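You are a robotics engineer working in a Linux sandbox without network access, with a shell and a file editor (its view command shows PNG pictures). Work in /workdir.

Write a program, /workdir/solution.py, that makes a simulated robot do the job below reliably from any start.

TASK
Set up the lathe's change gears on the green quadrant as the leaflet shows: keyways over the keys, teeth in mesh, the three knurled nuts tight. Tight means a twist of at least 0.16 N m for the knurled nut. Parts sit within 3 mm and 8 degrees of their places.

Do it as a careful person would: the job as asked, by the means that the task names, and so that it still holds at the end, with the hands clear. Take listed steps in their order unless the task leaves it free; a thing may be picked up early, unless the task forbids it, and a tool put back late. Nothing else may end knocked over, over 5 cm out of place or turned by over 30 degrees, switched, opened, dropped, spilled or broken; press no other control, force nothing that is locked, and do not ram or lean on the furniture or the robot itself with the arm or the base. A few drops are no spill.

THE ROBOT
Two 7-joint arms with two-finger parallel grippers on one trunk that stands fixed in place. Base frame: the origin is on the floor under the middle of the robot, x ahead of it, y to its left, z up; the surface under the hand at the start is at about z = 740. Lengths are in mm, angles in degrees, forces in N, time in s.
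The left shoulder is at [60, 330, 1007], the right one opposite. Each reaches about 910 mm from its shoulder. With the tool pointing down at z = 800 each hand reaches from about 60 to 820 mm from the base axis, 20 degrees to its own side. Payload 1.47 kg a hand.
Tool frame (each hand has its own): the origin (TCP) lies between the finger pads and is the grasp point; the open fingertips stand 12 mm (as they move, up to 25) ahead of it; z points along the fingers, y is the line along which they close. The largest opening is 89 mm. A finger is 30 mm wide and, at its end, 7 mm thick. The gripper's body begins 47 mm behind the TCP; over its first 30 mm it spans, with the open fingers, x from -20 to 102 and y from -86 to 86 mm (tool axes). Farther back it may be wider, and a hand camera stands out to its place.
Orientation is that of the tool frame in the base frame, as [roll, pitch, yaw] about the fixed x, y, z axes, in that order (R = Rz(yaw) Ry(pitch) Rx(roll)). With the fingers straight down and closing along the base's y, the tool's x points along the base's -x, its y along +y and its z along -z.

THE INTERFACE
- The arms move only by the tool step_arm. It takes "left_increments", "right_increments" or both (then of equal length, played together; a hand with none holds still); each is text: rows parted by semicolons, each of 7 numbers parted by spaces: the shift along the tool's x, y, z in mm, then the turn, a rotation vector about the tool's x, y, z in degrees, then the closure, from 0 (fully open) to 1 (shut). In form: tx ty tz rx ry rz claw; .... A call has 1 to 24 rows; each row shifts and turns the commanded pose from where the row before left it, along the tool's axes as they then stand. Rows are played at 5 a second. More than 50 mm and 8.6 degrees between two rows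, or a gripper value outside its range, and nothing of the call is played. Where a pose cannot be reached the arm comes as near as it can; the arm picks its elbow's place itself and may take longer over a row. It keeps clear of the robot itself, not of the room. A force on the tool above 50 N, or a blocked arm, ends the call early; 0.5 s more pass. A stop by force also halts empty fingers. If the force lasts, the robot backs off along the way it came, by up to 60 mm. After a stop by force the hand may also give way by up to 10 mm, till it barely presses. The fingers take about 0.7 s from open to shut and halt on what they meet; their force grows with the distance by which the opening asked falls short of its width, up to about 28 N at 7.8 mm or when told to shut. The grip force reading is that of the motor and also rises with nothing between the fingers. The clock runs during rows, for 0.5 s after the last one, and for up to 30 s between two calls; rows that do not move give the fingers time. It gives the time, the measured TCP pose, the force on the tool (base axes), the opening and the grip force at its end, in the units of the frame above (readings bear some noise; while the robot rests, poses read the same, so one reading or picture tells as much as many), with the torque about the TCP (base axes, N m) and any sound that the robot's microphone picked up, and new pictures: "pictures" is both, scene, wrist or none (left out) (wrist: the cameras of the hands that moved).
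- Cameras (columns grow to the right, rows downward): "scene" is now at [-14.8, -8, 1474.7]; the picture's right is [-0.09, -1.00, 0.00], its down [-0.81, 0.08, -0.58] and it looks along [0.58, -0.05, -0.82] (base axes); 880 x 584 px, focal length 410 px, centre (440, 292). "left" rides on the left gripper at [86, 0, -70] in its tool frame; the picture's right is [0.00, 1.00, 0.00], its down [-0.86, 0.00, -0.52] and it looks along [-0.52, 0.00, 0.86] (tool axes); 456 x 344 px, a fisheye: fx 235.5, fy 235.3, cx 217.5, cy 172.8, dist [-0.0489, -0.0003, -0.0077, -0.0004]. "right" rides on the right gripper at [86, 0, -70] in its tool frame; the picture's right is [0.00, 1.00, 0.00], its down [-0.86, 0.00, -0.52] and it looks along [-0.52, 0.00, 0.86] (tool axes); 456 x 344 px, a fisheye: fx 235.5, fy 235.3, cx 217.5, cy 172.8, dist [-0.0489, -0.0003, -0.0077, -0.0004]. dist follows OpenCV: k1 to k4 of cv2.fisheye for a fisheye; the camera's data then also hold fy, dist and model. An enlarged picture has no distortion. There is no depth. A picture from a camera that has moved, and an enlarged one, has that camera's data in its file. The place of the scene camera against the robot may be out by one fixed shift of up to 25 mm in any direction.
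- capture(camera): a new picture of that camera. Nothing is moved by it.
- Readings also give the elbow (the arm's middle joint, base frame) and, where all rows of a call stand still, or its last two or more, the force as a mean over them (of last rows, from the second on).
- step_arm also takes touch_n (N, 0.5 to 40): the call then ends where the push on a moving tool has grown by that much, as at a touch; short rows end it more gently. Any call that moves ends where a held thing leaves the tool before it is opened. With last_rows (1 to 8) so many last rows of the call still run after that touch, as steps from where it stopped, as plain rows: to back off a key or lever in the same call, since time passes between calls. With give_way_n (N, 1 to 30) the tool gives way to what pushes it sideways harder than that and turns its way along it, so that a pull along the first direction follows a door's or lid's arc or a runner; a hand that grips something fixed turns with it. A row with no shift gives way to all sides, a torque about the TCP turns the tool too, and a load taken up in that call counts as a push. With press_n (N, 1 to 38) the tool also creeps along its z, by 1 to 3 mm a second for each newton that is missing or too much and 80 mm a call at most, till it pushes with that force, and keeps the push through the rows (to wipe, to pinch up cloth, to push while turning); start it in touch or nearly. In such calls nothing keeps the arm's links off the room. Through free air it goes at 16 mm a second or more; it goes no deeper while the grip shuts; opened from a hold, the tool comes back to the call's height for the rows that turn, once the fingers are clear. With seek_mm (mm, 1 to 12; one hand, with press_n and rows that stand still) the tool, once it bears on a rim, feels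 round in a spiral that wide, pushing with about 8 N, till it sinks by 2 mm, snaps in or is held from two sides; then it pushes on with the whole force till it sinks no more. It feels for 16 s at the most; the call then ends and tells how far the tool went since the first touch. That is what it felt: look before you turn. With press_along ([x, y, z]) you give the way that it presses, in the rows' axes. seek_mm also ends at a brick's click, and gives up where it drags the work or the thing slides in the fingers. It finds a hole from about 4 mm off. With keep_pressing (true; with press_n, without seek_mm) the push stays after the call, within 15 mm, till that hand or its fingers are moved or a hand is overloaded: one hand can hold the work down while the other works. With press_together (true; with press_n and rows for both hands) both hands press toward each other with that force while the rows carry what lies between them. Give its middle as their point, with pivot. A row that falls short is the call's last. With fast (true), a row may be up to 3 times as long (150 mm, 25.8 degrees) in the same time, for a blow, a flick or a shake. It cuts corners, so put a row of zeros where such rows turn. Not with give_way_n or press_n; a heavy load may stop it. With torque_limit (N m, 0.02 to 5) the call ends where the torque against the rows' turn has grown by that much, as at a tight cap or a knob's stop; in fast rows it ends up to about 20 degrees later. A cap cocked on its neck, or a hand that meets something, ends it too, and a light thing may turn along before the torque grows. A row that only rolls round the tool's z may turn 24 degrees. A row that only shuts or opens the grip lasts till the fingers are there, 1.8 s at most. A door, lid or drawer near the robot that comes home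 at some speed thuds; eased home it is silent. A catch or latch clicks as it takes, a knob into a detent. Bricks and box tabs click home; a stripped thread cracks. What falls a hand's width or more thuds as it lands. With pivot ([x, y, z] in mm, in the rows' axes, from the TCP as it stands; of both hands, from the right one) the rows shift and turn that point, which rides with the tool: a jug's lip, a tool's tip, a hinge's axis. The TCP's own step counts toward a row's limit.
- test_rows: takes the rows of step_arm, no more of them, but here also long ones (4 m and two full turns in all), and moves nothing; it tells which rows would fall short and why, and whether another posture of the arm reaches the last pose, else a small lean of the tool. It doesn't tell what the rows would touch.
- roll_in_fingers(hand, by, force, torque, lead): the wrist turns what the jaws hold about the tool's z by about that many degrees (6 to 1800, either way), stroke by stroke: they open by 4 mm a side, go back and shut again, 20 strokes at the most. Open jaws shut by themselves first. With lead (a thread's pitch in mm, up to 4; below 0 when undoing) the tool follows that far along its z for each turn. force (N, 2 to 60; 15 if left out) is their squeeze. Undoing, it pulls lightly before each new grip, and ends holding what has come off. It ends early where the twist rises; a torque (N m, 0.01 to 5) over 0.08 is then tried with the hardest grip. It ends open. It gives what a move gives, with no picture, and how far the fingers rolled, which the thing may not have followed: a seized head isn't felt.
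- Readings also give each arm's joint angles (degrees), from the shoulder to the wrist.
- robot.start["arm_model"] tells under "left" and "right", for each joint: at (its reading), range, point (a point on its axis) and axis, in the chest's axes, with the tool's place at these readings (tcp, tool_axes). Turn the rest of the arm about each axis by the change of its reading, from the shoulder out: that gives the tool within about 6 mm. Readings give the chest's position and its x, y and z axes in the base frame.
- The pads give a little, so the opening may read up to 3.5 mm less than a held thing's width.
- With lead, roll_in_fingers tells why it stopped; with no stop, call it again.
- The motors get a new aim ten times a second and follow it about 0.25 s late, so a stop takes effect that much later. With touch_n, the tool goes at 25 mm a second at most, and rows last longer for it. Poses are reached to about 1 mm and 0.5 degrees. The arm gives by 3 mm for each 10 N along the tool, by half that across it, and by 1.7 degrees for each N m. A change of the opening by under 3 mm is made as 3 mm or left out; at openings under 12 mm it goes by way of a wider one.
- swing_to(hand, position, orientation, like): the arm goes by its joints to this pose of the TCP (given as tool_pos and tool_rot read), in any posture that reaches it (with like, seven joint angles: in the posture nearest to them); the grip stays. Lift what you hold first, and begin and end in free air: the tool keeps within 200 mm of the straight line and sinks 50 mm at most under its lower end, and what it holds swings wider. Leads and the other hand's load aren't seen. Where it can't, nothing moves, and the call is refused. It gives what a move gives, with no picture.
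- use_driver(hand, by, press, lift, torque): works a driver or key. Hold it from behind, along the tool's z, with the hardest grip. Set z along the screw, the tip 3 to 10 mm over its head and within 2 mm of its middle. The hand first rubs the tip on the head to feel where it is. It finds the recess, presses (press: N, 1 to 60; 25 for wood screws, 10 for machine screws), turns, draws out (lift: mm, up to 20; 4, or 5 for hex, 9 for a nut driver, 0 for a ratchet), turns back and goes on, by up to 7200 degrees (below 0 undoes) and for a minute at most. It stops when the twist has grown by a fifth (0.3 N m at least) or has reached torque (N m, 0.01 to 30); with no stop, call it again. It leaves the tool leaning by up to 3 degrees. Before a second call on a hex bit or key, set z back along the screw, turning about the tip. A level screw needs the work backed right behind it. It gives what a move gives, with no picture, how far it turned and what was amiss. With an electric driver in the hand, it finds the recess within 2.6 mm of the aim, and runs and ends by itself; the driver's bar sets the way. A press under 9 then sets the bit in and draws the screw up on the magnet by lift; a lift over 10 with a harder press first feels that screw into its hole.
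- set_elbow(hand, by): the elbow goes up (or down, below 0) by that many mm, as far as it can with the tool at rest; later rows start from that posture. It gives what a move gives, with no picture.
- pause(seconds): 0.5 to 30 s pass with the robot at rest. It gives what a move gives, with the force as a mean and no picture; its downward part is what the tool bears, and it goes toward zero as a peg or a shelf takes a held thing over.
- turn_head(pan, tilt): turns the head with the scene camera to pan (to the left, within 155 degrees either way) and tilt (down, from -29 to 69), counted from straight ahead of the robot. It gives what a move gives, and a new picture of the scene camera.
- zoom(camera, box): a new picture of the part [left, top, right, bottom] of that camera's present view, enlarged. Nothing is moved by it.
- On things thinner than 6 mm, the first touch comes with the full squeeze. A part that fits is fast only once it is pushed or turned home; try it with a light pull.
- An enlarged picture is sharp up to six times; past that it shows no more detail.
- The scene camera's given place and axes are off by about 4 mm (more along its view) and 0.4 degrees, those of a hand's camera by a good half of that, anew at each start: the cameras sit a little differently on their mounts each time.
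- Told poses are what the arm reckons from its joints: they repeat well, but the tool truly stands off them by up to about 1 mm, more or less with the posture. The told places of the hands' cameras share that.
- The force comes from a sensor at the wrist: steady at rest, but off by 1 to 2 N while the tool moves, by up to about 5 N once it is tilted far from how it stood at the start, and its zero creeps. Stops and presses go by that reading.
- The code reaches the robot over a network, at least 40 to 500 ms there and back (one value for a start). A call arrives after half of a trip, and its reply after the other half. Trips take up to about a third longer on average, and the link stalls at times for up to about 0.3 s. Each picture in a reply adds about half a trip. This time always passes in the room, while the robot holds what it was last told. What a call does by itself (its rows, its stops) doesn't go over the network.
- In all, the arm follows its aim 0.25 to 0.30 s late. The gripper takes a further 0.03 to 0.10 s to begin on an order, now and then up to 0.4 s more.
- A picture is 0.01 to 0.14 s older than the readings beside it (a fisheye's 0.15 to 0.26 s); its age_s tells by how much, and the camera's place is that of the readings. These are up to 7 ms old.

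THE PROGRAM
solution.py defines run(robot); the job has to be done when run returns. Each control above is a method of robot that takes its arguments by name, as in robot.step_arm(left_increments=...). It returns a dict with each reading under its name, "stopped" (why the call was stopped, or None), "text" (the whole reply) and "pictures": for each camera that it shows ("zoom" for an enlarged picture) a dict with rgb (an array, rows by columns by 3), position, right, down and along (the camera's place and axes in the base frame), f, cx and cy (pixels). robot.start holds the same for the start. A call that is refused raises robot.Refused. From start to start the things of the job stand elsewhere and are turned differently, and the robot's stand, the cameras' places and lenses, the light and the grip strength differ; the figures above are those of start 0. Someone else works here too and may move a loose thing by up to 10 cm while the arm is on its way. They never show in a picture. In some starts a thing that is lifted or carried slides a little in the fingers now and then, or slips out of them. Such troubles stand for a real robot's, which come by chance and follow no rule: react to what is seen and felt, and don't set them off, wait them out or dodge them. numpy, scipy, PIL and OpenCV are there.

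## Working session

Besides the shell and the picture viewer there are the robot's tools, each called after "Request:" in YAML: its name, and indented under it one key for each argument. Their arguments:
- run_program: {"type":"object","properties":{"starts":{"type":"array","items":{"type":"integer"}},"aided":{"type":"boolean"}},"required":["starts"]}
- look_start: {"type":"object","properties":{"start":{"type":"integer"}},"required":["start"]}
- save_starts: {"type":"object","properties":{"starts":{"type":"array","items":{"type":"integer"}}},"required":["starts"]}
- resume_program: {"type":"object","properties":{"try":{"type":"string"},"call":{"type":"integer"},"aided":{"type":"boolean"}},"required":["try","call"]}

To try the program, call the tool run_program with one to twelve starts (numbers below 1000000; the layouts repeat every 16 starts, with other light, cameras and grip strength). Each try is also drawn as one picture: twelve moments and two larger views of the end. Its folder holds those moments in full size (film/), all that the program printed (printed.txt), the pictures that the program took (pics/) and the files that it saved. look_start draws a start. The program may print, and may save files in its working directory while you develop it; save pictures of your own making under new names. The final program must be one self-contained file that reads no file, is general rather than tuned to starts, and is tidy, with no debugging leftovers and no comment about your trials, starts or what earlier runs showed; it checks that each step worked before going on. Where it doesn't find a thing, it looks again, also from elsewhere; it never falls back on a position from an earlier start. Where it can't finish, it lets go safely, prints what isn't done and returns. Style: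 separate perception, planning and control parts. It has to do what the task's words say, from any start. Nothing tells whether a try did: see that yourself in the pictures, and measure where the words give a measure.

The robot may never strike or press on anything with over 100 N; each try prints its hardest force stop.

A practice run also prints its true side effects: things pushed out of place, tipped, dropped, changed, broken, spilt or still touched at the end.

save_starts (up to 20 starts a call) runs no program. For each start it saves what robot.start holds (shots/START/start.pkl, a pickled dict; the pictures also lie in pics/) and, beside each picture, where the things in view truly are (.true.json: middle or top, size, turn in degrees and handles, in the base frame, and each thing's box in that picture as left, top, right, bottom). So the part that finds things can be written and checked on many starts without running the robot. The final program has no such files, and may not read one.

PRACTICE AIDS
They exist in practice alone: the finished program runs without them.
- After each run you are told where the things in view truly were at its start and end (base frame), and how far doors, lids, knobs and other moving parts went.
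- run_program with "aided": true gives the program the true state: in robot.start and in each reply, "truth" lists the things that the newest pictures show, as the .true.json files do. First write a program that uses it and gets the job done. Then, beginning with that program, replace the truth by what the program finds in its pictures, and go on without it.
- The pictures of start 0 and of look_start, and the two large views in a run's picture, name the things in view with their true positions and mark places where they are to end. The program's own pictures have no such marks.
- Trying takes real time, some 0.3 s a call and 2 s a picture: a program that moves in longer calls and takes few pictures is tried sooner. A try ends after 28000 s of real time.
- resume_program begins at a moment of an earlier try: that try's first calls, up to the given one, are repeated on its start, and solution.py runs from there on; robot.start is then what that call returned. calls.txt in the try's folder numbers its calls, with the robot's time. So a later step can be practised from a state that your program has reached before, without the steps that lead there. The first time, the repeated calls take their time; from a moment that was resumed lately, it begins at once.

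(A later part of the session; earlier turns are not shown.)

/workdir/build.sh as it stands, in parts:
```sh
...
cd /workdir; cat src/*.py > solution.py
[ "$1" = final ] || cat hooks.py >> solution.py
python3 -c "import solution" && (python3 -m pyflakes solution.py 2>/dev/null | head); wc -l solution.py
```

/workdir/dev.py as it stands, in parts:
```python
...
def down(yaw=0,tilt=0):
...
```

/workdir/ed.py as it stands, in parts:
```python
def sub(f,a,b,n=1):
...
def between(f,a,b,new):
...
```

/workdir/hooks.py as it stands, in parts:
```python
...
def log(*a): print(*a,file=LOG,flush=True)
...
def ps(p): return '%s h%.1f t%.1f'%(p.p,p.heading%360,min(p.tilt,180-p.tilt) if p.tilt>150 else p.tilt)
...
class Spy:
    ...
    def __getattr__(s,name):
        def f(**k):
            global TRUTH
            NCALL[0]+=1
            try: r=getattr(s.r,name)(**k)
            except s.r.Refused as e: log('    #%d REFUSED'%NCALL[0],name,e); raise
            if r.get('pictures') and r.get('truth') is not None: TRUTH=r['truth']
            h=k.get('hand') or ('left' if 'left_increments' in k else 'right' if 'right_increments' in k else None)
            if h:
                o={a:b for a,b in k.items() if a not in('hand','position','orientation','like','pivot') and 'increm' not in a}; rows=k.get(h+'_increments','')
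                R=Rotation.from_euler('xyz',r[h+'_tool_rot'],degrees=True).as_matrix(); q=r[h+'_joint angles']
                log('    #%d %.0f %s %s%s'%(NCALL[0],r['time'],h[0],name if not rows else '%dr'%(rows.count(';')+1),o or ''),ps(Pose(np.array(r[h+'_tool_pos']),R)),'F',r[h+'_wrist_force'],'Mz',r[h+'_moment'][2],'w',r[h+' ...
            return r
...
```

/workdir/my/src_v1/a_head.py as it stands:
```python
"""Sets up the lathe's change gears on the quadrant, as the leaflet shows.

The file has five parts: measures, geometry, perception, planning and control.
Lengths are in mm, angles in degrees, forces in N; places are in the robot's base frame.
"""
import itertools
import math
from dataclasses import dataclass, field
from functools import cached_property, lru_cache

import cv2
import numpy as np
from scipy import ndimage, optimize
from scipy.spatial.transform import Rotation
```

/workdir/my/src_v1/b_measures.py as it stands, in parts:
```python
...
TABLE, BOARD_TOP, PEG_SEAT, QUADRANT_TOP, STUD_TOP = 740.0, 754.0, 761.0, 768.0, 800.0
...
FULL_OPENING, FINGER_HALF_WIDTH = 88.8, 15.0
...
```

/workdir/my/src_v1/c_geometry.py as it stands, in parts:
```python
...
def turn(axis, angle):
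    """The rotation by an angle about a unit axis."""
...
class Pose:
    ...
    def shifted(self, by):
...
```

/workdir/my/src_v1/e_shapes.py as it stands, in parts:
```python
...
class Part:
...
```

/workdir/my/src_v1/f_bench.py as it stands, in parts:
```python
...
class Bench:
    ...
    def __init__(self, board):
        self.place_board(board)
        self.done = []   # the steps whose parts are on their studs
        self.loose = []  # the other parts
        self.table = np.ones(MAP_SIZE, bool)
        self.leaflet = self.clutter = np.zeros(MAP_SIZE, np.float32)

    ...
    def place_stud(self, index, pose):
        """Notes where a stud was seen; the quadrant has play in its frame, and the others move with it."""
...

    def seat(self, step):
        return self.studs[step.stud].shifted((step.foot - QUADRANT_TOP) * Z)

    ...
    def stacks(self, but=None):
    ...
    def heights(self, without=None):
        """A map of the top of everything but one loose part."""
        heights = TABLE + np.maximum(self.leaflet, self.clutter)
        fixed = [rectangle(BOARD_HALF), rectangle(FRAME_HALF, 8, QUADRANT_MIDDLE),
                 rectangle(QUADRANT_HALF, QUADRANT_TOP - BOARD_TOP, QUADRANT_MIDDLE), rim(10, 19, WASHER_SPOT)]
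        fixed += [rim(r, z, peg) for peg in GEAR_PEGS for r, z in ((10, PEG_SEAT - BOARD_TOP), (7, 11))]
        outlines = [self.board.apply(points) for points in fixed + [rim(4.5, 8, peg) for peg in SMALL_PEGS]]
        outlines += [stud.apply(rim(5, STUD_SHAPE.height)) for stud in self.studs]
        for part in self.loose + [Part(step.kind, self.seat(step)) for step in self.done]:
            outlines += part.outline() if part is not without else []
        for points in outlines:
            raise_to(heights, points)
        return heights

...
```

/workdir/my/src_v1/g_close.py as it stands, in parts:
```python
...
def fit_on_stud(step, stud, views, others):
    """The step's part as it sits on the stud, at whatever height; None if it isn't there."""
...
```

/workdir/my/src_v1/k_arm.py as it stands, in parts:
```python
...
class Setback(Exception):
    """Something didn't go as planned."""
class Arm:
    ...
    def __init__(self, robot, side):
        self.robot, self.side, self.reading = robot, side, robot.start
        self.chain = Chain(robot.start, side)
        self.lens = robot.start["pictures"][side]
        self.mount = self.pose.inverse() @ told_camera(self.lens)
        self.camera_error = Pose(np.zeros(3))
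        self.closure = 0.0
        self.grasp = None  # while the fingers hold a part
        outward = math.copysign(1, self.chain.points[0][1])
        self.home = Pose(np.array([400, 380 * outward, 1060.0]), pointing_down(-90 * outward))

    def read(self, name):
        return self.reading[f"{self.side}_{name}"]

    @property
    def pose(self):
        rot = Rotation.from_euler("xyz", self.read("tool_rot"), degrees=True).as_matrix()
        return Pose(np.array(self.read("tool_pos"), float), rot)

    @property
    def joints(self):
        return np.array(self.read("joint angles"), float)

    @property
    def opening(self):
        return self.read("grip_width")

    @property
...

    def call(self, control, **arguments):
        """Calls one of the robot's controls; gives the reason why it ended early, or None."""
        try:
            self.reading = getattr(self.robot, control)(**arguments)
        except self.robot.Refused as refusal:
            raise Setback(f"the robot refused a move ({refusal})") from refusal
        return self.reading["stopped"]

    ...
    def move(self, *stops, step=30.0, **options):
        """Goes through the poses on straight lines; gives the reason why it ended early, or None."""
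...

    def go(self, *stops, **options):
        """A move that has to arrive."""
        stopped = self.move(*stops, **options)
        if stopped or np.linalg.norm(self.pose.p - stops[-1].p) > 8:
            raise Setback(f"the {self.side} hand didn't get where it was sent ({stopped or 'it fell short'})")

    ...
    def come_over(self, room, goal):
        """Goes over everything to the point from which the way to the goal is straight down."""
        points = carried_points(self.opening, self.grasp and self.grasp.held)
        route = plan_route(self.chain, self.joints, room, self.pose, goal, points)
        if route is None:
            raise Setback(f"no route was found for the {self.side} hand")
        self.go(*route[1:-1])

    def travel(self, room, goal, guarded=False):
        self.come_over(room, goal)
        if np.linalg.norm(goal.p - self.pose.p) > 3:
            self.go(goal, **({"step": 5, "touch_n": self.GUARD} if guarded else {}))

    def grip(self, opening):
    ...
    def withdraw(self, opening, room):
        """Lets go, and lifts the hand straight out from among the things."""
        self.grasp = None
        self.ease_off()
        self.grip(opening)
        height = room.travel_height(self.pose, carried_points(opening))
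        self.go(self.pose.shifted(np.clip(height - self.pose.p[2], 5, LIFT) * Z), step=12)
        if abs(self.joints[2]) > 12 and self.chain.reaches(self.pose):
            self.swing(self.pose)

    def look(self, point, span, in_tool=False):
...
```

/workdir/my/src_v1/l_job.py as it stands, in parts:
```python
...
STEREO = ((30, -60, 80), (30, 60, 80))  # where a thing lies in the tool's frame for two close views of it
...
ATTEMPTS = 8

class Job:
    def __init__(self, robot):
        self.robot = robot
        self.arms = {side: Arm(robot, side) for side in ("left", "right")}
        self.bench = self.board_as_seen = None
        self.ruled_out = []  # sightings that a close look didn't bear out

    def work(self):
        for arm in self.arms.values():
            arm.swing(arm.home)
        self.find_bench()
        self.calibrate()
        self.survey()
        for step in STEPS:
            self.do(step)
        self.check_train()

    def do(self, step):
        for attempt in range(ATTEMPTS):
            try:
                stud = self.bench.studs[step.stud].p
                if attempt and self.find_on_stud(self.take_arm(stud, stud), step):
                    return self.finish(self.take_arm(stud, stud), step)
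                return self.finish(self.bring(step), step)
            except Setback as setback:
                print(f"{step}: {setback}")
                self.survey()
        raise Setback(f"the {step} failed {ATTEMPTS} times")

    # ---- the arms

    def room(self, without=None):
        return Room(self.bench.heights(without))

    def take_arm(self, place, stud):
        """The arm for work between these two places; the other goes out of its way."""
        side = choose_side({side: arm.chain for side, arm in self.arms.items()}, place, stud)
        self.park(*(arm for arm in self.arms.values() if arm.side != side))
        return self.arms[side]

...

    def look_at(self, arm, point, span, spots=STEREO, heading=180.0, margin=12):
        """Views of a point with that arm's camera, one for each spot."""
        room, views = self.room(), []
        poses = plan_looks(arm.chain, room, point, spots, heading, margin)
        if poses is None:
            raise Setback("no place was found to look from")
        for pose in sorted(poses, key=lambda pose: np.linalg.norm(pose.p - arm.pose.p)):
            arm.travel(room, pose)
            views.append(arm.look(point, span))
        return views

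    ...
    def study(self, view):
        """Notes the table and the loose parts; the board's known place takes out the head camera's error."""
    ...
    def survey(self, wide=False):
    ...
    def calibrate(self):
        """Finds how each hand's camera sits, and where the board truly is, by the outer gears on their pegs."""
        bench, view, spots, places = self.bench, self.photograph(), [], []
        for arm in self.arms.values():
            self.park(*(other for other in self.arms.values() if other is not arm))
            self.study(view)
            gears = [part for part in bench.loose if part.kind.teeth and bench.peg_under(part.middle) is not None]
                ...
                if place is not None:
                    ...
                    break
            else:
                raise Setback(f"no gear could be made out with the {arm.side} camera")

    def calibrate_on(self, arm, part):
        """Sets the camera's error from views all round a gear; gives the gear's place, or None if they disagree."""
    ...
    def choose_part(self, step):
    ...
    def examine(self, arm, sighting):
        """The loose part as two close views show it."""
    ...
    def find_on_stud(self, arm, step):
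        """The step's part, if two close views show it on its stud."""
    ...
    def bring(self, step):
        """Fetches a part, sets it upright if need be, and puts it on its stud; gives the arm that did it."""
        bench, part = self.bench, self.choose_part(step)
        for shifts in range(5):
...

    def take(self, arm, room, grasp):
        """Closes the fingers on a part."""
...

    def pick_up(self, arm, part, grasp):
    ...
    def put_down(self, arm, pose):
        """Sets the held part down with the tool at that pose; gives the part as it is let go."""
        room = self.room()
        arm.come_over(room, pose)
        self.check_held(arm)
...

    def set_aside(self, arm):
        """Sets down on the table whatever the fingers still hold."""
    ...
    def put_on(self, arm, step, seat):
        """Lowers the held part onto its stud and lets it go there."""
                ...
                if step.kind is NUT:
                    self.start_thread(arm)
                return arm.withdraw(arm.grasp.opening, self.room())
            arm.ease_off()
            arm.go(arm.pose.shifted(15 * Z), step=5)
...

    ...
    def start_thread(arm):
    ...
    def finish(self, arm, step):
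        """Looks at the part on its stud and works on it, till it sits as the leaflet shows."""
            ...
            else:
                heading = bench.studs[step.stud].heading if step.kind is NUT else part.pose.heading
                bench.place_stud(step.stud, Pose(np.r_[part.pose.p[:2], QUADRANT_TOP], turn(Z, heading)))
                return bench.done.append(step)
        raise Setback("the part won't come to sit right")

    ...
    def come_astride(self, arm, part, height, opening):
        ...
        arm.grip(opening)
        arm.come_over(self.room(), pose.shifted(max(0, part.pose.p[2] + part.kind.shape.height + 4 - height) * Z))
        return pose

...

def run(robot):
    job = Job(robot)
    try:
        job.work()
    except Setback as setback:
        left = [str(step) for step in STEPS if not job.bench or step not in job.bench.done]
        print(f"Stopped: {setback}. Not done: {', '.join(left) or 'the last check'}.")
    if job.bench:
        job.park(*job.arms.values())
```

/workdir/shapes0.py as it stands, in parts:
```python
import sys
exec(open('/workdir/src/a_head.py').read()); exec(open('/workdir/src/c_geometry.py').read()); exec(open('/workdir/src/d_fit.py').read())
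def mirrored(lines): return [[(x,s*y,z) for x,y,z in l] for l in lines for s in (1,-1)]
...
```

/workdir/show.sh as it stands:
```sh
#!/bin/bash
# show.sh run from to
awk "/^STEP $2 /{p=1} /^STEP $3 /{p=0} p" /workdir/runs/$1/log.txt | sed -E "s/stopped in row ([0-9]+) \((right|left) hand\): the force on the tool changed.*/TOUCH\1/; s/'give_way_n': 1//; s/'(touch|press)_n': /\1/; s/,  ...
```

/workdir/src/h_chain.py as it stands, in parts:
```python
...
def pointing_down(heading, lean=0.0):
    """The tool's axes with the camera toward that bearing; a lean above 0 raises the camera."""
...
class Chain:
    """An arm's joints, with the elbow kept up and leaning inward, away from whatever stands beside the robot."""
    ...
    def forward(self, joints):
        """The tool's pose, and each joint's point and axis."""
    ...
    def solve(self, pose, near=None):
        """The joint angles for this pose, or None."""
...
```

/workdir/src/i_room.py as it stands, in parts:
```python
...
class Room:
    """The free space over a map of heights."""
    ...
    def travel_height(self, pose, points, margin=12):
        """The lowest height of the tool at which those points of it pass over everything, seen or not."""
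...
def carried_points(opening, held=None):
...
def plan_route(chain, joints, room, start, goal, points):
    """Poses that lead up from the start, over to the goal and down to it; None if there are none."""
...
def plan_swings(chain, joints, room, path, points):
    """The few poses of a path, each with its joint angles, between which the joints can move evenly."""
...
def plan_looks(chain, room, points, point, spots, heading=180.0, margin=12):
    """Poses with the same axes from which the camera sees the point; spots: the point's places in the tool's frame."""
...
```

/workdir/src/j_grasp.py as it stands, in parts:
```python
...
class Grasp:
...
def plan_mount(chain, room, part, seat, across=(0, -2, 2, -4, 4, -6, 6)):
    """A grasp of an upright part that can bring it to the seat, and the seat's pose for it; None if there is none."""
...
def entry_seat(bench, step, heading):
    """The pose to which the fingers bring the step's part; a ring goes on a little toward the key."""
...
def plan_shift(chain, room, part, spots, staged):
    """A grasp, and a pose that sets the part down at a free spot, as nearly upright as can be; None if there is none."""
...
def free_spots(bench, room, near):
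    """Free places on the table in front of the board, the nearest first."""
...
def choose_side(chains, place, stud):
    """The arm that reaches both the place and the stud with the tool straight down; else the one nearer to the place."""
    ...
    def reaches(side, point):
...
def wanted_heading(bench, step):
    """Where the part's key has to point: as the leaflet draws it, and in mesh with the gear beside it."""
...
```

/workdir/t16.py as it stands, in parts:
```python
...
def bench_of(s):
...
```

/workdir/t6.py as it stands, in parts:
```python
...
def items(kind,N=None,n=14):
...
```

```bash
cd /workdir && python3 - <<'E'
from ed import *
# ---- arm
sub('k_arm.py','''        outward = math.copysign(1, self.chain.points[0][1])
        self.home = Pose(np.array([400, 380 * outward, 1060.0]), pointing_down(-90 * outward))
''','''        self.home = Pose(np.array([430, 370 * self.chain.outward, 1060.0]), pointing_down(-70 * self.chain.outward))
''')
between('k_arm.py','    def go(self','    def travel(','''    def check_arrival(self, goal, stopped):
        if stopped or np.linalg.norm(self.pose.p - goal.p) > 8:
            raise Setback(f"the {self.side} hand didn't get where it was sent ({stopped or 'it fell short'})")

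    def go(self, *stops, **options):
        """A move that has to arrive."""
        self.check_arrival(stops[-1], self.move(*stops, **options))

    def swing(self, pose, joints):
        """Goes by the joints to a pose in free air."""
        angles = Rotation.from_matrix(pose.R).as_euler("xyz", degrees=True)
        self.check_arrival(pose, self.call("swing_to", hand=self.side, position=pose.p.tolist(),
                                           orientation=angles.tolist(), like=joints.tolist()))

    def unfold(self):
        """Goes home from any posture high over the table."""
        self.swing(self.chain.forward(Chain.UNFOLDED)[0], Chain.UNFOLDED)
        self.swing(self.home, self.chain.solve(self.home))

    def come_over(self, room, goal):
        """Goes over everything to the point from which the way to the goal is straight down."""
        points = carried_points(self.opening, self.grasp and self.grasp.held)
        route = plan_route(self.chain, self.joints, room, self.pose, goal, points)
        if route is None:
            raise Setback(f"no route was found for the {self.side} hand")
        if route[1].p[2] > self.pose.p[2] + 2:
            self.go(route[1], step=15)
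        for pose, joints in plan_swings(self.chain, self.joints, room, route[1:-1], points):
            self.swing(pose, joints)

''')
sub('k_arm.py','''        if abs(self.joints[2]) > 12 and self.chain.reaches(self.pose):
            self.swing(self.pose)
''','')
sub('k_arm.py','''    def call(self, control''','''    @property
    def outline(self):
        """Points on the hand and on what it holds, in the tool's frame."""
        return carried_points(self.opening, self.grasp and self.grasp.held)

    def call(self, control''')
sub('k_arm.py','''        points = carried_points(self.opening, self.grasp and self.grasp.held)
        route = plan_route(self.chain, self.joints, room, self.pose, goal, points)
''','''        route = plan_route(self.chain, self.joints, room, self.pose, goal, self.outline)
''')
sub('k_arm.py','route[1:-1], points):','route[1:-1], self.outline):')
sub('k_arm.py','room.travel_height(self.pose, carried_points(opening))','room.travel_height(self.pose, self.outline)')
# ---- bench
sub('f_bench.py','''        self.done = []   # the steps whose parts are on their studs
        self.loose = []  # the other parts
''','''        self.done = []       # the steps whose parts sit right on their studs
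        self.mounted = None  # the part that is on its stud, but not yet found to sit right
        self.loose = []      # the other parts
''')
sub('f_bench.py','''    def seat(self, step):''','''    def complete(self, step):
        """Notes that the mounted part sits as that step wants it."""
        pose, self.mounted = self.mounted.pose, None
        heading = self.studs[step.stud].heading if step.kind is NUT else pose.heading
        self.place_stud(step.stud, Pose(np.r_[pose.p[:2], QUADRANT_TOP], turn(Z, heading)))
        self.done.append(step)

    def seat(self, step):''')
sub('f_bench.py','everything but one loose part','everything but one part')
sub('f_bench.py','''        for part in self.loose + [Part(step.kind, self.seat(step)) for step in self.done]:
            outlines += part.outline() if part is not without else []
''','''        for part in self.loose + [self.mounted] + [Part(step.kind, self.seat(step)) for step in self.done]:
            outlines += part.outline() if part and part is not without else []
''')
# ---- job
between('l_job.py','    def work(self):','    # ---- the arms','''    def work(self):
        for arm in self.arms.values():
            persist(f"{arm.side} arm", arm.unfold)
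        persist("board", self.find_bench)
        persist("cameras", self.calibrate)
        for step in STEPS:
            persist(step, partial(self.do, step), partial(self.do_again, step))
        persist("last check", self.check_train)

    def do(self, step):
        self.finish(self.bring(step), step)

    def do_again(self, step):
        """Looks at everything anew, and goes on from wherever the step's part now is."""
        stud = self.bench.studs[step.stud].p
        self.survey()
        if self.find_on_stud(self.take_arm(stud, stud), step):
            self.finish(self.take_arm(stud, stud), step)
        else:
            self.do(step)

''')
sub('l_job.py','''class Job:''','''def persist(name, first, again=None):
    """Does something, and does it again after each setback."""
    for attempt in range(ATTEMPTS):
        try:
            return (again if attempt and again else first)()
        except Setback as setback:
            print(f"{name}: {setback}")
    raise Setback(f"{name}: it failed {ATTEMPTS} times")


class Job:''')
sub('a_head.py','cached_property, lru_cache','cached_property, lru_cache, partial')
between('l_job.py','    def take_arm(','    def look_at(','''    def other(self, arm):
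        return next(other for other in self.arms.values() if other is not arm)

    def take_arm(self, place, stud):
        """The arm for work between these two places; the other goes out of its way."""
        arm = self.arms[choose_side({side: arm.chain for side, arm in self.arms.items()}, place, stud)]
        self.park(self.other(arm))
        return arm

    def park(self, *arms):
        for arm in arms:
            if arm.grasp:
                self.set_aside(arm)
            if np.linalg.norm(arm.pose.p - arm.home.p) > 5:
                arm.come_over(self.room(), arm.home)
                arm.grip(FULL_OPENING)

''')
sub('l_job.py','plan_looks(arm.chain, room, point,','plan_looks(arm.chain, room, arm.outline, point,')
sub('l_job.py','self.park(*(other for other in self.arms.values() if other is not arm))','self.park(self.other(arm))')
sub('l_job.py','''                raise Setback(f"no gear could be made out with the {arm.side} camera")
''','''                raise Setback(f"no gear could be made out with the {arm.side} camera")
        self.study(view)
''')
sub('l_job.py','''        stud = self.bench.studs[step.stud]
        views = self.look_at(arm, stud.p + 22 * Z, max(step.kind.shape.radius + 6, 24))
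        return fit_on_stud(step, stud, views, self.bench.stacks())
''','''        bench, stud = self.bench, self.bench.studs[step.stud]
        views = self.look_at(arm, stud.p + 22 * Z, max(step.kind.shape.radius + 6, 24))
        bench.mounted = fit_on_stud(step, stud, views, bench.stacks())
        return bench.mounted
''')
between('l_job.py','        bench, part = self.bench, self.choose_part(step)','    def take(self','''        bench, part, staged = self.bench, self.choose_part(step), False
        seat = entry_seat(bench, step, wanted_heading(bench, step))
        arm = self.take_arm(part.middle, seat.p)
        for _ in range(6):
            part = self.examine(arm, part)
            room = self.room(part)
            mount = part.upright and plan_mount(arm.chain, room, part, seat)
            if mount:
                self.pick_up(arm, part, mount[0])
                self.put_on(arm, step, mount[1])
                return arm
            shift = plan_shift(arm.chain, room, part, free_spots(bench, room, part.middle), staged)
            if shift:
                self.pick_up(arm, part, shift[0])
                part, staged = self.put_down(arm, shift[1]), True
                arm = self.take_arm(part.middle, seat.p)
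            else:
                self.park(arm)
                arm = self.other(arm)
        raise Setback("no way was found to take the part upright")

''')
sub('l_job.py','''                    self.start_thread(arm)
''','''                    self.start_thread(arm)
                self.bench.mounted = arm.held
''')
sub('l_job.py','''                heading = bench.studs[step.stud].heading if step.kind is NUT else part.pose.heading
                bench.place_stud(step.stud, Pose(np.r_[part.pose.p[:2], QUADRANT_TOP], turn(Z, heading)))
                return bench.done.append(step)
''','''                return bench.complete(step)
''')
sub('l_job.py','''        room = self.room()
        mount = plan_mount(arm.chain, room, part, Pose(''','''        room = self.room()
        mount = plan_mount(arm.chain, self.room(part), part, Pose(''')
sub('l_job.py','''pose.shifted(max(0, part.pose.p[2] + part.kind.shape.height + 4 - height) * Z))''','''pose)''')
between('l_job.py','def run(robot):',None,'''def run(robot):
    job = Job(robot)
    try:
        job.work()
    except Setback as setback:
        left = [str(step) for step in STEPS if not job.bench or step not in job.bench.done]
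        print(f"Stopped at {setback}. Not done: {', '.join(left) or 'the last check'}.")
    for arm in job.arms.values() if job.bench else ():
        with suppress(Setback):
            persist(f"parking the {arm.side} arm", partial(job.park, arm))
''')
sub('a_head.py','from dataclasses','from contextlib import suppress\nfrom dataclasses')
s=open('hooks.py').read()
s=s.replace("'j3 %.0f j7 %.0f'%(q[2],q[6])","'el %.0f j7 %.0f'%(r[h+'_elbow'][1],q[6])")
s=s.replace("            if h:\n                o=","            if name=='swing_to':\n                log('    #%d %.0f %s sw'%(NCALL[0],r['time'],h[0]),ps(Pose(np.array(r[h+'_tool_pos']),Rotation.from_euler('xyz',r[h+'_tool_rot'],degrees=True).as_matrix())),'e%.1f'%np.linalg.norm(np.array(r[h+'_tool_pos'])-k['position']),'dq%.0f'%abs(np.array(r[h+'_joint angles'])-k['like']).max(),'w',r[h+'_grip_width'],(r['stopped'] or '')[:110])\n            elif h:\n                o=")
open('hooks.py','w').write(s)
E
./build.sh
cat > t21.py <<'E'
import sys; sys.argv=sys.argv[:1]; __name__='x'
exec(open('t16.py').read())
B,C=bench_of(4); room=Room(B.heights()); pts=carried_points(FULL_OPENING)
for h in C:
    c=C[h]; home=Pose(np.array([430,370*c.outward,1060.]),pointing_down(-70*c.outward)); q=c.solve(home); print(h,q,c.forward(q)[1][3])
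    at=home
    for part in B.loose[:7]+[None]:
        L=plan_looks(c,room,pts,part.middle,STEREO) if part else [home]
        for g in L or []:
            t=time.time(); r=plan_route(c,q,room,at,g,pts); t1=time.time(); sw=plan_swings(c,q,room,r[1:-1],pts)
            print(h,g.p.round(),round(g.heading),len(r),len(sw),'%.2f %.2f'%(t1-t,time.time()-t1),sw[-1][1].round(),end=' | '); q=sw[-1][1]; at=g
        print()
E
python3 t21.py | cut -c1-230
```

```text
1959 solution.py
left [ 115.61   32.24 -135.44  121.29   22.14   83.47  -97.27] [  39.38  201.65 1274.55]
left [527.  16. 832.] 180 18 2 0.05 0.04 [  70.   34.  -42.  103.   28.   53. -164.] | left [ 527. -104.  832.] 180 8 1 0.03 0.01 [  66.   45.  -32.   81.   25.   61. -151.] | 
left [592. 231. 846.] 160 55 2 0.11 0.27 [ 53.  30. -48. 109.  28.  53. 152.] | left [551. 118. 846.] 160 8 1 0.03 0.01 [ 67.  30. -49. 110.  28.  53. 164.] | 
left [ 487. -127.  832.] 180 55 1 0.12 0.04 [  72.   43.  -33.   85.   26.   60. -148.] | left [ 487. -247.  832.] 180 8 1 0.03 0.01 [  61.   69.  -24.   33.   22.   80. -132.] | 
left [627. -85. 839.] 180 11 1 0.03 0.01 [  63.   46.  -31.   86.   10.   35. -143.] | left [ 627. -205.  839.] 180 8 1 0.03 0.01 [  57.   67.  -24.   44.    5.   55. -132.] | 
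left [704. 231. 846.] 160 52 2 0.10 0.31 [ 29.  47. -31.  75.  24.  65. 156.] | left [663. 118. 846.] 160 8 1 0.03 0.00 [ 42.  44. -32.  80.  25.  63. 166.] | 
left [668. 162. 846.] -160 46 1 0.12 0.04 [  40.   43.  -33.   83.   25.   62. -159.] | left [709.  49. 846.] -160 8 1 0.03 0.01 [  34.   62.  -25.   45.   23.   77. -144.] | 
left [ 691. -167.  839.] 120 44 1 0.09 0.03 [ 44.  69. -24.  39.  38.  54. 143.] | left [ 587. -227.  839.] 120 8 1 0.03 0.01 [ 62.  56. -27.  66.  40.  42. 145.] | 
left [ 430.  370. 1060.] -70 32 3 0.08 0.25 [ 116.   32. -135.  121.   22.   83.  -97.] | 
right [ 115.63   32.24 -135.45  121.31   22.14   83.45  -97.28] [  39.34 -201.65 1274.63]
right [546.   2. 832.] 160 17 2 0.05 0.05 [  65.   37.  -38.   96.   27.   56. -142.] | right [ 505. -111.  832.] 160 8 1 0.03 0.01 [  79.   27.  -56.  120.   30.   49. -155.] | 
right [526. 245. 844.] 180 16 2 0.05 0.03 [  64.   64.  -25.   45.   13.   67. -131.] | right [526. 125. 844.] 180 8 1 0.03 0.01 [  73.   42.  -34.   88.   18.   48. -143.] | 
right [ 495. -120.  832.] -160 50 1 0.12 0.04 [ 83.  26. -60. 123.  30.  48. 164.] | right [ 536. -233.  832.] -160 8 1 0.03 0.01 [ 68.  26. -59. 122.  30.  48. 150.] | 
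right [709. -99. 846.] 160 46 1 0.11 0.03 [  34.   56.  -27.   58.   23.   71. -150.] | right [ 668. -212.  846.] 160 8 1 0.03 0.01 [  37.   41.  -35.   86.   25.   61. -164.] | 
right [600. 211. 851.] -120 44 2 0.10 0.26 [ 60.  55. -27.  66.  40.  44. 143.] | right [704. 151. 851.] -120 8 1 0.03 0.01 [ 42.  70. -24.  36.  38.  57. 142.] | 
right [655. 155. 851.] 180 47 1 0.10 0.04 [  56.   60.  -26.   56.    7.   49. -138.] | right [655.  35. 851.] 180 8 1 0.03 0.01 [  60.   44.  -33.   89.   13.   33. -151.] | 
right [ 663. -158.  846.] -160 52 1 0.11 0.04 [ 41.  42. -34.  84.  25.  62. 162.] | right [ 704. -271.  846.] -160 8 1 0.03 0.00 [ 27.  46. -31.  77.  25.  64. 152.] | 
right [ 430. -370. 1060.] 70 47 2 0.10 0.34 [ 116.   32. -135.  121.   22.   83.  -97.] | 
```

Request:
run_program:
  starts: [4,9]
  aided: true

```text
start 4: the program ran to its end; ended at 1245 s after 622 calls; force stops 0; side effects: none; picture: runs/019_start4/film.png
truly, at the start (base frame, mm): keyed bush middle [497.0, -44.0, 752.0], turned -102.0 degrees; keyed bush middle [543.0, 185.0, 766.0], turned -132.0 degrees; keyed bush middle [487.0, -187.0, 752.0], turned 77.0 degrees; small steel gear middle [660.0, -145.0, 766.0], turned -90.0 degrees; large iron gear middle [655.0, 185.0, 766.0], turned -90.0 degrees; white nylon gear middle [660.0, 95.0, 766.0], turned -90.0 degrees; blue nylon gear middle [655.0, -225.0, 766.0], turned -90.0 degrees; spacer collar middle [677.0, 15.0, 766.0], turned -90.0 degrees; spacer collar middle [677.0, -55.0, 766.0], turned -90.0 degrees; knurled nut middle [493.0, -293.0, 747.0], turned -67.0 degrees; knurled nut middle [574.0, -259.0, 761.0], turned -117.0 degrees; knurled nut middle [475.0, -237.0, 747.0], turned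 45.0 degrees; gear quadrant middle [590.0, -20.0, 777.0], turned -90.0 degrees; change gears kit board middle [615.0, -20.0, 752.0], turned -90.0 degrees; orange t-shirt middle [584.0, -422.0, 777.0], its own corners (two of the hem, then the upper outer ends) [[513.0, -421.0, 741.0], [583.0, -408.0, 742.0], [636.0, -511.0, 741.0], [535.0, -347.0, 742.0]], the middle of its top edge [673.0, -433.0, 745.0], 18% lying open; gear train leaflet middle [874.0, 1.0, 873.0], turned -90.0 degrees
truly, at the end (base frame, mm): keyed bush middle [590.0, 24.0, 780.0], turned -90.0 degrees; keyed bush middle [590.0, 24.0, 803.0], turned -93.0 degrees; keyed bush middle [487.0, -187.0, 752.0], turned 77.0 degrees; small steel gear middle [660.0, -145.0, 766.0], turned -90.0 degrees; large iron gear middle [655.0, 185.0, 766.0], turned -90.0 degrees; white nylon gear middle [660.0, 95.0, 766.0], turned -90.0 degrees; blue nylon gear middle [655.0, -225.0, 766.0], turned -90.0 degrees; spacer collar middle [677.0, 15.0, 766.0], turned -90.0 degrees; spacer collar middle [677.0, -55.0, 766.0], turned -90.0 degrees; knurled nut middle [493.0, -293.0, 747.0], turned -67.0 degrees; knurled nut middle [574.0, -259.0, 761.0], turned -117.0 degrees; knurled nut middle [475.0, -237.0, 747.0], turned 45.0 degrees; orange t-shirt middle [584.0, -422.0, 777.0], its own corners (two of the hem, then the upper outer ends) [[513.0, -421.0, 741.0], [583.0, -408.0, 742.0], [636.0, -511.0, 741.0], [535.0, -347.0, 742.0]], the middle of its top edge [673.0, -433.0, 745.0], 18% lying open
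keyed bush on stud 1: the part isn't on its stud
keyed bush on stud 1: the part isn't on its stud
keyed bush on stud 1: the part isn't where it was seen
keyed bush on stud 1: the part won't come to sit right
keyed bush on stud 1: the part won't come to sit right
keyed bush on stud 1: the part won't come to sit right
keyed bush on stud 1: the part won't come to sit right
keyed bush on stud 1: the part won't come to sit right
Stopped at keyed bush on stud 1: it failed 8 times. Not done: keyed bush on stud 1, keyed bush on stud 2, keyed bush on stud 3, 16-tooth steel gear on stud 1, collar on stud 3, 27-tooth iron gear on stud 2, collar on stud 1, 20-tooth white gear on stud 2, 24-tooth blue gear on stud 3, knurled nut on stud 1, knurled nut on stud 2, knurled nut on stud 3.

start 9: the program ran to its end; ended at 689 s after 480 calls; force stops 0; side effects: child tee was pushed out of place; picture: runs/019_start9/film.png
truly, at the start (base frame, mm): keyed bush middle [516.0, -40.0, 766.0], turned -151.0 degrees; keyed bush middle [489.0, 83.0, 749.0], turned -82.0 degrees; keyed bush middle [749.0, -251.0, 750.0], turned 80.0 degrees; small steel gear middle [660.0, -245.0, 766.0], turned -90.0 degrees; large iron gear middle [655.0, 85.0, 766.0], turned -90.0 degrees; white nylon gear middle [660.0, -5.0, 766.0], turned -90.0 degrees; blue nylon gear middle [655.0, -325.0, 766.0], turned -90.0 degrees; spacer collar middle [677.0, -85.0, 766.0], turned -90.0 degrees; spacer collar middle [677.0, -155.0, 766.0], turned -90.0 degrees; knurled nut middle [484.0, -357.0, 747.0], turned -130.0 degrees; knurled nut middle [566.0, -260.0, 761.0], turned 14.0 degrees; knurled nut middle [755.0, -348.0, 747.0], turned 62.0 degrees; gear quadrant middle [590.0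, -120.0, 777.0], turned -90.0 degrees; change gears kit board middle [615.0, -120.0, 752.0], turned -90.0 degrees; orange t-shirt middle [584.0, -522.0, 777.0], its own corners (two of the hem, then the upper outer ends) [[513.0, -521.0, 741.0], [583.0, -508.0, 742.0], [636.0, -611.0, 741.0], [535.0, -447.0, 742.0]], the middle of its top edge [673.0, -533.0, 745.0], 18% lying open
truly, at the end (base frame, mm): keyed bush middle [589.0, -77.0, 780.0], turned -89.0 degrees; keyed bush middle [489.0, 83.0, 749.0], turned -82.0 degrees; keyed bush middle [589.0, -120.0, 780.0], turned -90.0 degrees; small steel gear middle [660.0, -245.0, 766.0], turned -90.0 degrees; large iron gear middle [655.0, 85.0, 766.0], turned -90.0 degrees; white nylon gear middle [660.0, -5.0, 766.0], turned -90.0 degrees; blue nylon gear middle [655.0, -325.0, 766.0], turned -90.0 degrees; spacer collar middle [677.0, -85.0, 766.0], turned -90.0 degrees; spacer collar middle [677.0, -155.0, 766.0], turned -90.0 degrees; knurled nut middle [484.0, -357.0, 747.0], turned -130.0 degrees; knurled nut middle [566.0, -260.0, 761.0], turned 14.0 degrees; knurled nut middle [755.0, -348.0, 747.0], turned 62.0 degrees; orange t-shirt middle [578.0, -549.0, 767.0], its own corners (two of the hem, then the upper outer ends) [[510.0, -524.0, 741.0], [580.0, -509.0, 746.0], [636.0, -610.0, 741.0], [527.0, -450.0, 742.0]], the middle of its top edge [674.0, -531.0, 745.0], 24% lying open; gear quadrant middle [590.0, -120.0, 777.0], turned -90.0 degrees; change gears kit board middle [615.0, -120.0, 752.0], turned -90.0 degrees
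keyed bush on stud 3: the part isn't where it was seen
keyed bush on stud 3: the part isn't where it was seen
keyed bush on stud 3: the part isn't where it was seen
keyed bush on stud 3: the part isn't where it was seen
keyed bush on stud 3: the part isn't where it was seen
keyed bush on stud 3: the part isn't where it was seen
keyed bush on stud 3: the part isn't where it was seen
keyed bush on stud 3: the part isn't where it was seen
Stopped at keyed bush on stud 3: it failed 8 times. Not done: keyed bush on stud 3, 16-tooth steel gear on stud 1, collar on stud 3, 27-tooth iron gear on stud 2, collar on stud 1, 20-tooth white gear on stud 2, 24-tooth blue gear on stud 3, knurled nut on stud 1, knurled nut on stud 2, knurled nut on stud 3.
```

```bash
cd /workdir && grep -v "^    #" runs/019_start4/log.txt | cut -c1-170 | sed -n '1p;14,44p'; ./show.sh 019_start4 0 1 120 | sed -n 1,36p
```

```text
  survey 4.1s board [623.9  -9.2 754. ] h180.3 t0.0 knurled n [ 486 -227  747] t1 s0.65 | keyed bus [ 497 -177  752] t1 s0.64 | keyed bus [506 -34 752] t1 s0.63 | collar 
  camera [-0.5  1.4 -2.2] [ 1.  -2.  -2.8] gear [ 655.2 -225.   761. ] h0.1 t0.0 miss 0.42  TRUE d[0.2 0.  0. ] h180 t0
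  survey 4.6s board [614.7 -20.1 754. ] h180.1 t0.0 knurled n [ 476 -238  747] t1 s0.65 | keyed bus [497 -44 752] t1 s0.63 | keyed bus [ 487 -188  752] t1 s0.63 | collar 
STEP 0 keyed bush on stud 1 call 36
  inspect 0.9s keyed bush [497.  -44.3 752. ] f011_insp [496.3 -43.9 739.5] h168.6 t0.2 q0.68 TRUE d[-0.8  0.  -0.5] h168 t0
  plan_mount 0.1s ('[494.2 -43.9 772.3] h178.6 t0.0', array([-2. ,  0. , 20.8]), 4.5, 4)
  held 0.3s f012_held [-0.5  0.5  0.6] [ 0.  -0.6  0.3] q0.74
  stack 0.0s f013_stack [589.3  23.3 768. ] h180.1 t0.0 d [-0.3  0.2 -0. ] q0.68
  on_stud 0.4s f014_on None
SETBACK the part isn't on its stud < run work persist do do finish
  survey 4.2s board [614.7 -20.1 754. ] h180.1 t0.0 knurled n [ 476 -238  747] t1 s0.64 | keyed bus [ 487 -188  752] t1 s0.63 | knurled n [ 494 -294  747] t0 s0.62 | coll
  on_stud 0.7s f015_on [588.6  23.3 767.5] h180.1 t0.3 q0.72 TRUE d[-0.4  0.3 -0.5] h180 t0
  on_stud 0.4s f016_on None
SETBACK the part isn't on its stud < run run work persist do_again finish
  survey 3.4s board [614.7 -20.1 754. ] h180.1 t0.0 knurled n [ 476 -238  747] t1 s0.64 | keyed bus [ 487 -188  752] t1 s0.63 | knurled n [ 494 -294  747] t0 s0.62 | coll
  on_stud 0.4s f017_on None
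STEP 0 keyed bush on stud 1 call 96
  inspect 0.5s keyed bush [589.4  23.4 780. ] f018_insp [588.4  23.5 768.2] h179.3 t0.2 q0.59 TRUE d[-0.6  0.5  0.2] h180 t0
SETBACK the part isn't where it was seen < persist do_again do do bring examine
  survey 4.0s board [614.7 -20.1 754. ] h180.1 t0.0 knurled n [ 476 -238  747] t1 s0.65 | keyed bus [ 487 -188  752] t1 s0.62 | knurled n [ 494 -294  747] t0 s0.61 | coll
  on_stud 0.4s f019_on None
STEP 0 keyed bush on stud 1 call 114
  inspect 0.5s keyed bush [542.5 185.2 766. ] f020_insp [542.3 185.  753.6] h137.9 t0.2 q0.62 TRUE d[-0.7  0.1 -0.4] h138 t0
  plan_mount 0.1s ('[542.3 185.1 788.4] h137.9 t0.0', array([ 0. ,  0. , 22.8]), 4.5, 4)
  held 0.2s f021_held [-1.2  0.4  0.8] [ 0.1 -0.9 -0.3] q0.73
  stack 0.0s f022_stack [588.9  23.6 768. ] h180.1 t0.0 d [-0.4  0.3 -0. ] q0.66
  on_stud 0.6s f023_on [588.   23.2 791.3] h181.2 t0.6 q0.60 TRUE d[-1.1 -0.8  0.3] h180 t0
  plan_mount 0.1s ('[587.9  23.2 827.1] h181.2 t0.0', array([ 0. ,  0. , 23.8]), 4.5, 4)
  on_stud 0.7s f024_on [587.4  23.9 791.5] h178.9 t0.3 q0.70 TRUE d[-0.7 -0.1  0.5] h179 t0
  plan_mount 0.1s ('[587.3  23.9 826.3] h178.9 t0.0', array([ 0. ,  0. , 22.8]), 4.5, 4)
  on_stud 0.7s f025_on [587.5  23.6 791.8] h181.2 t0.5 q0.67 TRUE d[-0.6 -0.4  0.8] h181 t0
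  plan_mount 0.1s ('[587.4  23.6 826.6] h181.2 t0.0', array([ 0. ,  0. , 22.8]), 4.5, 4)
STEP 0 keyed bush on stud 1 call 36
#37 100 r sw [ 491.5 -327.4 1000.1] h26.3 t0.1 e0.3 dq2 w 88.8 
#38 103 r sw [ 430. -369.7 1059.9] h70.0 t0.2 e0.3 dq3 w 88.8 
#39 105 l sw [488.3 157.3 923.1] h224.1 t0.2 e0.4 dq3 w 88.8 
#40 107 l sw [526.7 15.4 831.7] h180.0 t0.1 e0.6 dq4 w 88.8 
#42 110 l sw [ 526.9 -104.1 831.5] h180.0 t0.1 e0.5 dq1 w 88.8 
 inspect 0.9s keyed bush [497. -44.3 752. ] f011_insp [496.3 -43.9 739.5] h168.6 t0.2 q0.68 TRUE d[-0.8 0. -0.5] h168 t0
 plan_mount 0.1s ('[494.2 -43.9 772.3] h178.6 t0.0', array([-2. , 0. , 20.8]), 4.5, 4)
#44 113 l 1r [ 526.9 -104.1 831.6] h180.0 t0.1 F [-0.2, 0.3, 0.5] Mz 0.01 w 24.8 el 126 j7 -150 
#45 114 l sw [493.7 -43.5 812.1] h178.4 t0.2 e0.7 dq5 w 24.8 
#46 118 l 10r{touch5.0} [494.8 -44. 771.9] h178.5 t0.0 F [-0.1, -0.2, 0.4] Mz 0.0 w 24.8 el 137 j7 -158 
#47 119 l 1r [494.8 -44.1 772.1] h178.5 t0.0 F [-0.1, -0.3, 0.5] Mz 0.0 w 15.6 el 137 j7 -158 
#48 121 l 5r [494.8 -44.2 786.7] h178.5 t0.0 F [-0.3, 0.0, 0.2] Mz -0.01 w 15.6 el 139 j7 -158 
#49 123 l 5r [495. -43.7 819.9] h178.5 t0.0 F [-0.2, 0.1, 0.3] Mz 0.0 w 15.6 el 151 j7 -156 
#50 125 l sw [562.4 -7.8 841.7] h183.9 t0.2 e1.4 dq2 w 15.6 
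#51 126 l sw [631.1 30.2 846.5] h190.1 t0.1 e1.0 dq3 w 15.6 
 held 0.3s f012_held [-0.5 0.5 0.6] [ 0. -0.6 0.3] q0.74
 stack 0.0s f013_stack [589.3 23.3 768. ] h180.1 t0.0 d [-0.3 0.2 -0. ] q0.68
#54 130 l 6r [588.1 22.8 837.7] h190.2 t0.1 F [-0.5, 0.2, 0.6] Mz 0.0 w 15.6 el 172 j7 -152 
#55 134 l 15r{touch3} [587.2 23. 809.6] h190.7 t0.3 F [0.8, -0.2, 0.0] Mz 0.0 w 15.6 el 169 j7 -152 TOUCH12
#56 137 l 12r{press7} [587.3 22.6 800.1] h190.7 t0.3 F [-0.2, 0.0, 6.9] Mz 0.01 w 15.6 el 167 j7 -152 
#57 140 l 12r{press1} [587.1 22.7 800.1] h190.7 t0.3 F [-0.1, 0.1, 0.7] Mz 0.01 w 15.6 el 167 j7 -152 
#58 142 l 1r [587.1 22.8 800.1] h190.7 t0.3 F [-0.4, 0.2, 0.4] Mz 0.01 w 24.8 el 167 j7 -152 
#59 144 l 5r [587.2 23. 833.8] h190.7 t0.3 F [-0.2, 0.0, 0.8] Mz 0.0 w 24.8 el 176 j7 -151 
#60 145 l sw [596.6 90.3 869.7] h199.8 t0.1 e0.6 dq4 w 24.8 
#62 148 l sw [637.6 -23.6 869.7] h199.9 t0.1 e0.9 dq1 w 24.8 
 on_stud 0.4s f014_on None
SETBACK the part isn't on its stud < run work persist do do finish
#64 152 l sw [533.2 173.3 964.7] h244.9 t0.1 e0.6 dq4 w 24.8 
#65 154 l sw [ 429.8 370.8 1060. ] h290.0 t0.1 e0.8 dq3 w 24.8 
#66 156 l 1r [ 430. 370.3 1060. ] h290.0 t0.1 F [-0.1, 0.1, 0.9] Mz -0.01 w 88.8 el 193 j7 -99 
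 survey 4.2s board [614.7 -20.1 754. ] h180.1 t0.0 knurled n [ 476 -238 747] t1 s0.64 | keyed bus [ 487 -188 752] t1 s0.
#74 168 l sw [532.8 198. 943.5] h234.7 t0.3 e0.5 dq4 w 88.8 
#75 170 l sw [597.1 89.8 869.7] h200.3 t0.1 e0.4 dq2 w 88.8 
#77 174 l sw [638.2 -23.1 870.9] h199.9 t0.1 e1.0 dq3 w 88.8 
 on_stud 0.7s f015_on [588.6 23.3 767.5] h180.1 t0.3 q0.72 TRUE d[-0.4 0.3 -0.5] h180 t0
```

```bash
cd /workdir && grep -v "^    #" runs/019_start9/log.txt | cut -c1-200 | sed -n '15,62p'
```

```text
  landmark 0.1s f012_mark [ 658.8 -246.7  761.4] h359.4 t0.4 q0.68
  landmark 0.1s f013_mark [ 659.9 -246.   762.5] h359.6 t0.6 q0.64
  landmark 0.1s f014_mark [ 662.2 -244.1  761.4] h359.5 t0.2 q0.60
  landmark 0.1s f015_mark [ 658.8 -245.6  760.8] h359.6 t0.1 q0.78
  camera [-2.9 -0.4 -0.2] [-1.3  3.2  0.8] gear [ 660.8 -245.6  761. ] h359.5 t0.0 miss 0.68  TRUE d[ 0.8 -0.6  0. ] h180 t0
  survey 4.6s board [ 615.7 -120.6  754. ] h180.0 t0.0 knurled n [ 567 -261  761] t1 s0.64 | collar [678 -86 766] t3 s0.63 | knurled n [ 485 -358  747] t2 s0.61 | collar [ 679 -156  766] t2 s0.61 | ke
  landmark 0.2s f016_mark [ 657.1 -325.7  761.4] h14.4 t0.7 q0.40
  landmark 0.1s f017_mark [ 657.8 -324.2  758.1] h14.5 t0.2 q0.53
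  landmark 0.1s f018_mark [ 657.2 -322.4  759.6] h14.8 t0.1 q0.54
  landmark 0.1s f019_mark [ 655.8 -328.2  759.2] h14.5 t0.0 q0.56
  landmark 0.1s f020_mark [ 655.4 -323.4  759.5] h14.6 t0.4 q0.51
  camera [-0.8 -1.4 -4.2] [-1.3  1.   2.8] gear [ 655.3 -325.4  761. ] h14.4 t0.0 miss 1.56  TRUE d[ 0.3 -0.4  0. ] h180 t0
  landmark 0.2s f021_mark [ 663.6 -246.4  757.7] h359.5 t0.9 q0.41
  landmark 0.1s f022_mark [ 663.2 -244.7  759. ] h359.6 t0.2 q0.58
  landmark 0.1s f023_mark [ 663.1 -244.4  759.1] h359.5 t0.2 q0.64
  landmark 0.1s f024_mark [ 660.8 -247.8  759.1] h359.5 t0.3 q0.66
  landmark 0.1s f025_mark [ 660.5 -243.3  759.6] h359.6 t0.3 q0.58
  camera [-0.5 -1.2 -3.4] [-0.5  1.3  0.5] gear [ 660.7 -245.4  761. ] h359.5 t0.0 miss 0.24  TRUE d[ 0.7 -0.4  0. ] h180 t0
  survey 4.2s board [ 615.7 -120.6  754. ] h180.0 t0.0 knurled n [ 567 -261  761] t1 s0.64 | collar [678 -85 766] t3 s0.63 | knurled n [ 485 -358  747] t2 s0.61 | collar [ 679 -156  766] t2 s0.61 | ke
STEP 0 keyed bush on stud 1 call 67
  inspect 0.9s keyed bush [517.4 -40.4 766. ] f026_insp [517.  -39.9 754.3] h119.9 t0.4 q0.57 TRUE d[ 0.9 -0.   0.3] h119 t0
  plan_mount 0.1s ('[517.6 -41.9 787.1] h109.9 t0.0', array([ 2. ,  0. , 20.8]), 4.5, 4)
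  held 0.2s f027_held [-1.5  0.7  1.2] [-0.  -1.2 -1.3] q0.69
  stack 0.0s f028_stack [591.2 -76.8 768. ] h180.0 t0.0 d [0.6 0.6 0. ] q0.55
  on_stud 0.6s f029_on [591.5 -78.  768.4] h180.7 t0.3 q0.46 TRUE d[ 1.4 -1.1  0.4] h181 t0
STEP 1 keyed bush on stud 2 call 91
  inspect 2.4s keyed bush [ 750.7 -252.1  749.5] f030_insp [ 738.6 -252.   752.1] h134.0 t97.5 q0.53 TRUE d[ 1.5 -1.2  0.6] h350 t99
  plan_shift 0.4s ('[ 756.1 -252.3  772.2] h358.9 t18.0', array([-12. ,   0. ,  18.8]), 16.0, 4.5, 4, '[ 423.6 -100.2  771.3] h58.9 t18.0', 'tilt 97')
  inspect 3.2s keyed bush [ 421.8 -105.   750.2] f031_insp [ 417.1 -114.8  747.6] h200.6 t97.9 q0.45 TRUE d[ 2.1 -0.5 -3.1] h51 t99
  plan_shift 0.6s None
  inspect 2.9s keyed bush [ 423.1 -104.5  745.9] f032_insp [ 415.7 -116.   750.8] h190.6 t97.7 q0.52 TRUE d[ 0.7 -1.7  0.2] h51 t99
  plan_shift 0.4s ('[430.4 -90.5 767.7] h240.2 t123.0', array([-6. ,  0. , 24.8]), 16.0, 4.5, 4, '[ 405.6 -109.1  774.9] h195.2 t24.0', 'tilt 17')
  inspect 0.6s keyed bush [ 421.1 -104.4  755.8] f033_insp [ 420.3 -104.3  740.1] h58.9 t1.0 q0.56 TRUE d[0.2 0.6 0.1] h58 t0
  plan_mount 0.1s ('[ 420.2 -104.4  772.9] h88.9 t0.0', array([ 0. ,  0. , 20.8]), 4.5, 4)
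  held 0.3s f034_held [-2.5  0.7  0.7] [-0.1 -1.1  0.4] q0.69
  stack 0.0s f035_stack [ 590.6 -120.4  768. ] h180.0 t0.0 d [-0.9  0.9  0. ] q0.53
  on_stud 0.7s f036_on [ 590.4 -120.5  767.6] h180.7 t0.3 q0.65 TRUE d[ 1.4 -0.5 -0.4] h180 t0
STEP 2 keyed bush on stud 3 call 164
  inspect 2.8s keyed bush [489.   81.3 749.6] f037_insp None
SETBACK the part isn't where it was seen < work persist do do bring examine
  survey 3.9s board [ 615.7 -120.6  754. ] h180.0 t0.0 knurled n [ 567 -261  761] t1 s0.66 | knurled n [ 485 -358  747] t2 s0.63 | collar [679 -85 766] t3 s0.62 | collar [ 679 -156  766] t2 s0.61 | ke
  on_stud 0.5s f038_on None
STEP 2 keyed bush on stud 3 call 184
  inspect 0.6s keyed bush [590.6 -77.4 780. ] f039_insp [590.5 -77.1 767.3] h181.7 t0.6 q0.47 TRUE d[ 1.4 -0.1 -0.7] h181 t0
SETBACK the part isn't where it was seen < persist do_again do do bring examine
  survey 3.5s board [ 615.7 -120.6  754. ] h180.0 t0.0 knurled n [ 567 -261  761] t1 s0.66 | knurled n [ 485 -358  747] t2 s0.62 | collar [678 -85 766] t3 s0.62 | collar [ 679 -156  766] t2 s0.61 | kn
  on_stud 0.5s f040_on None
STEP 2 keyed bush on stud 3 call 202
```

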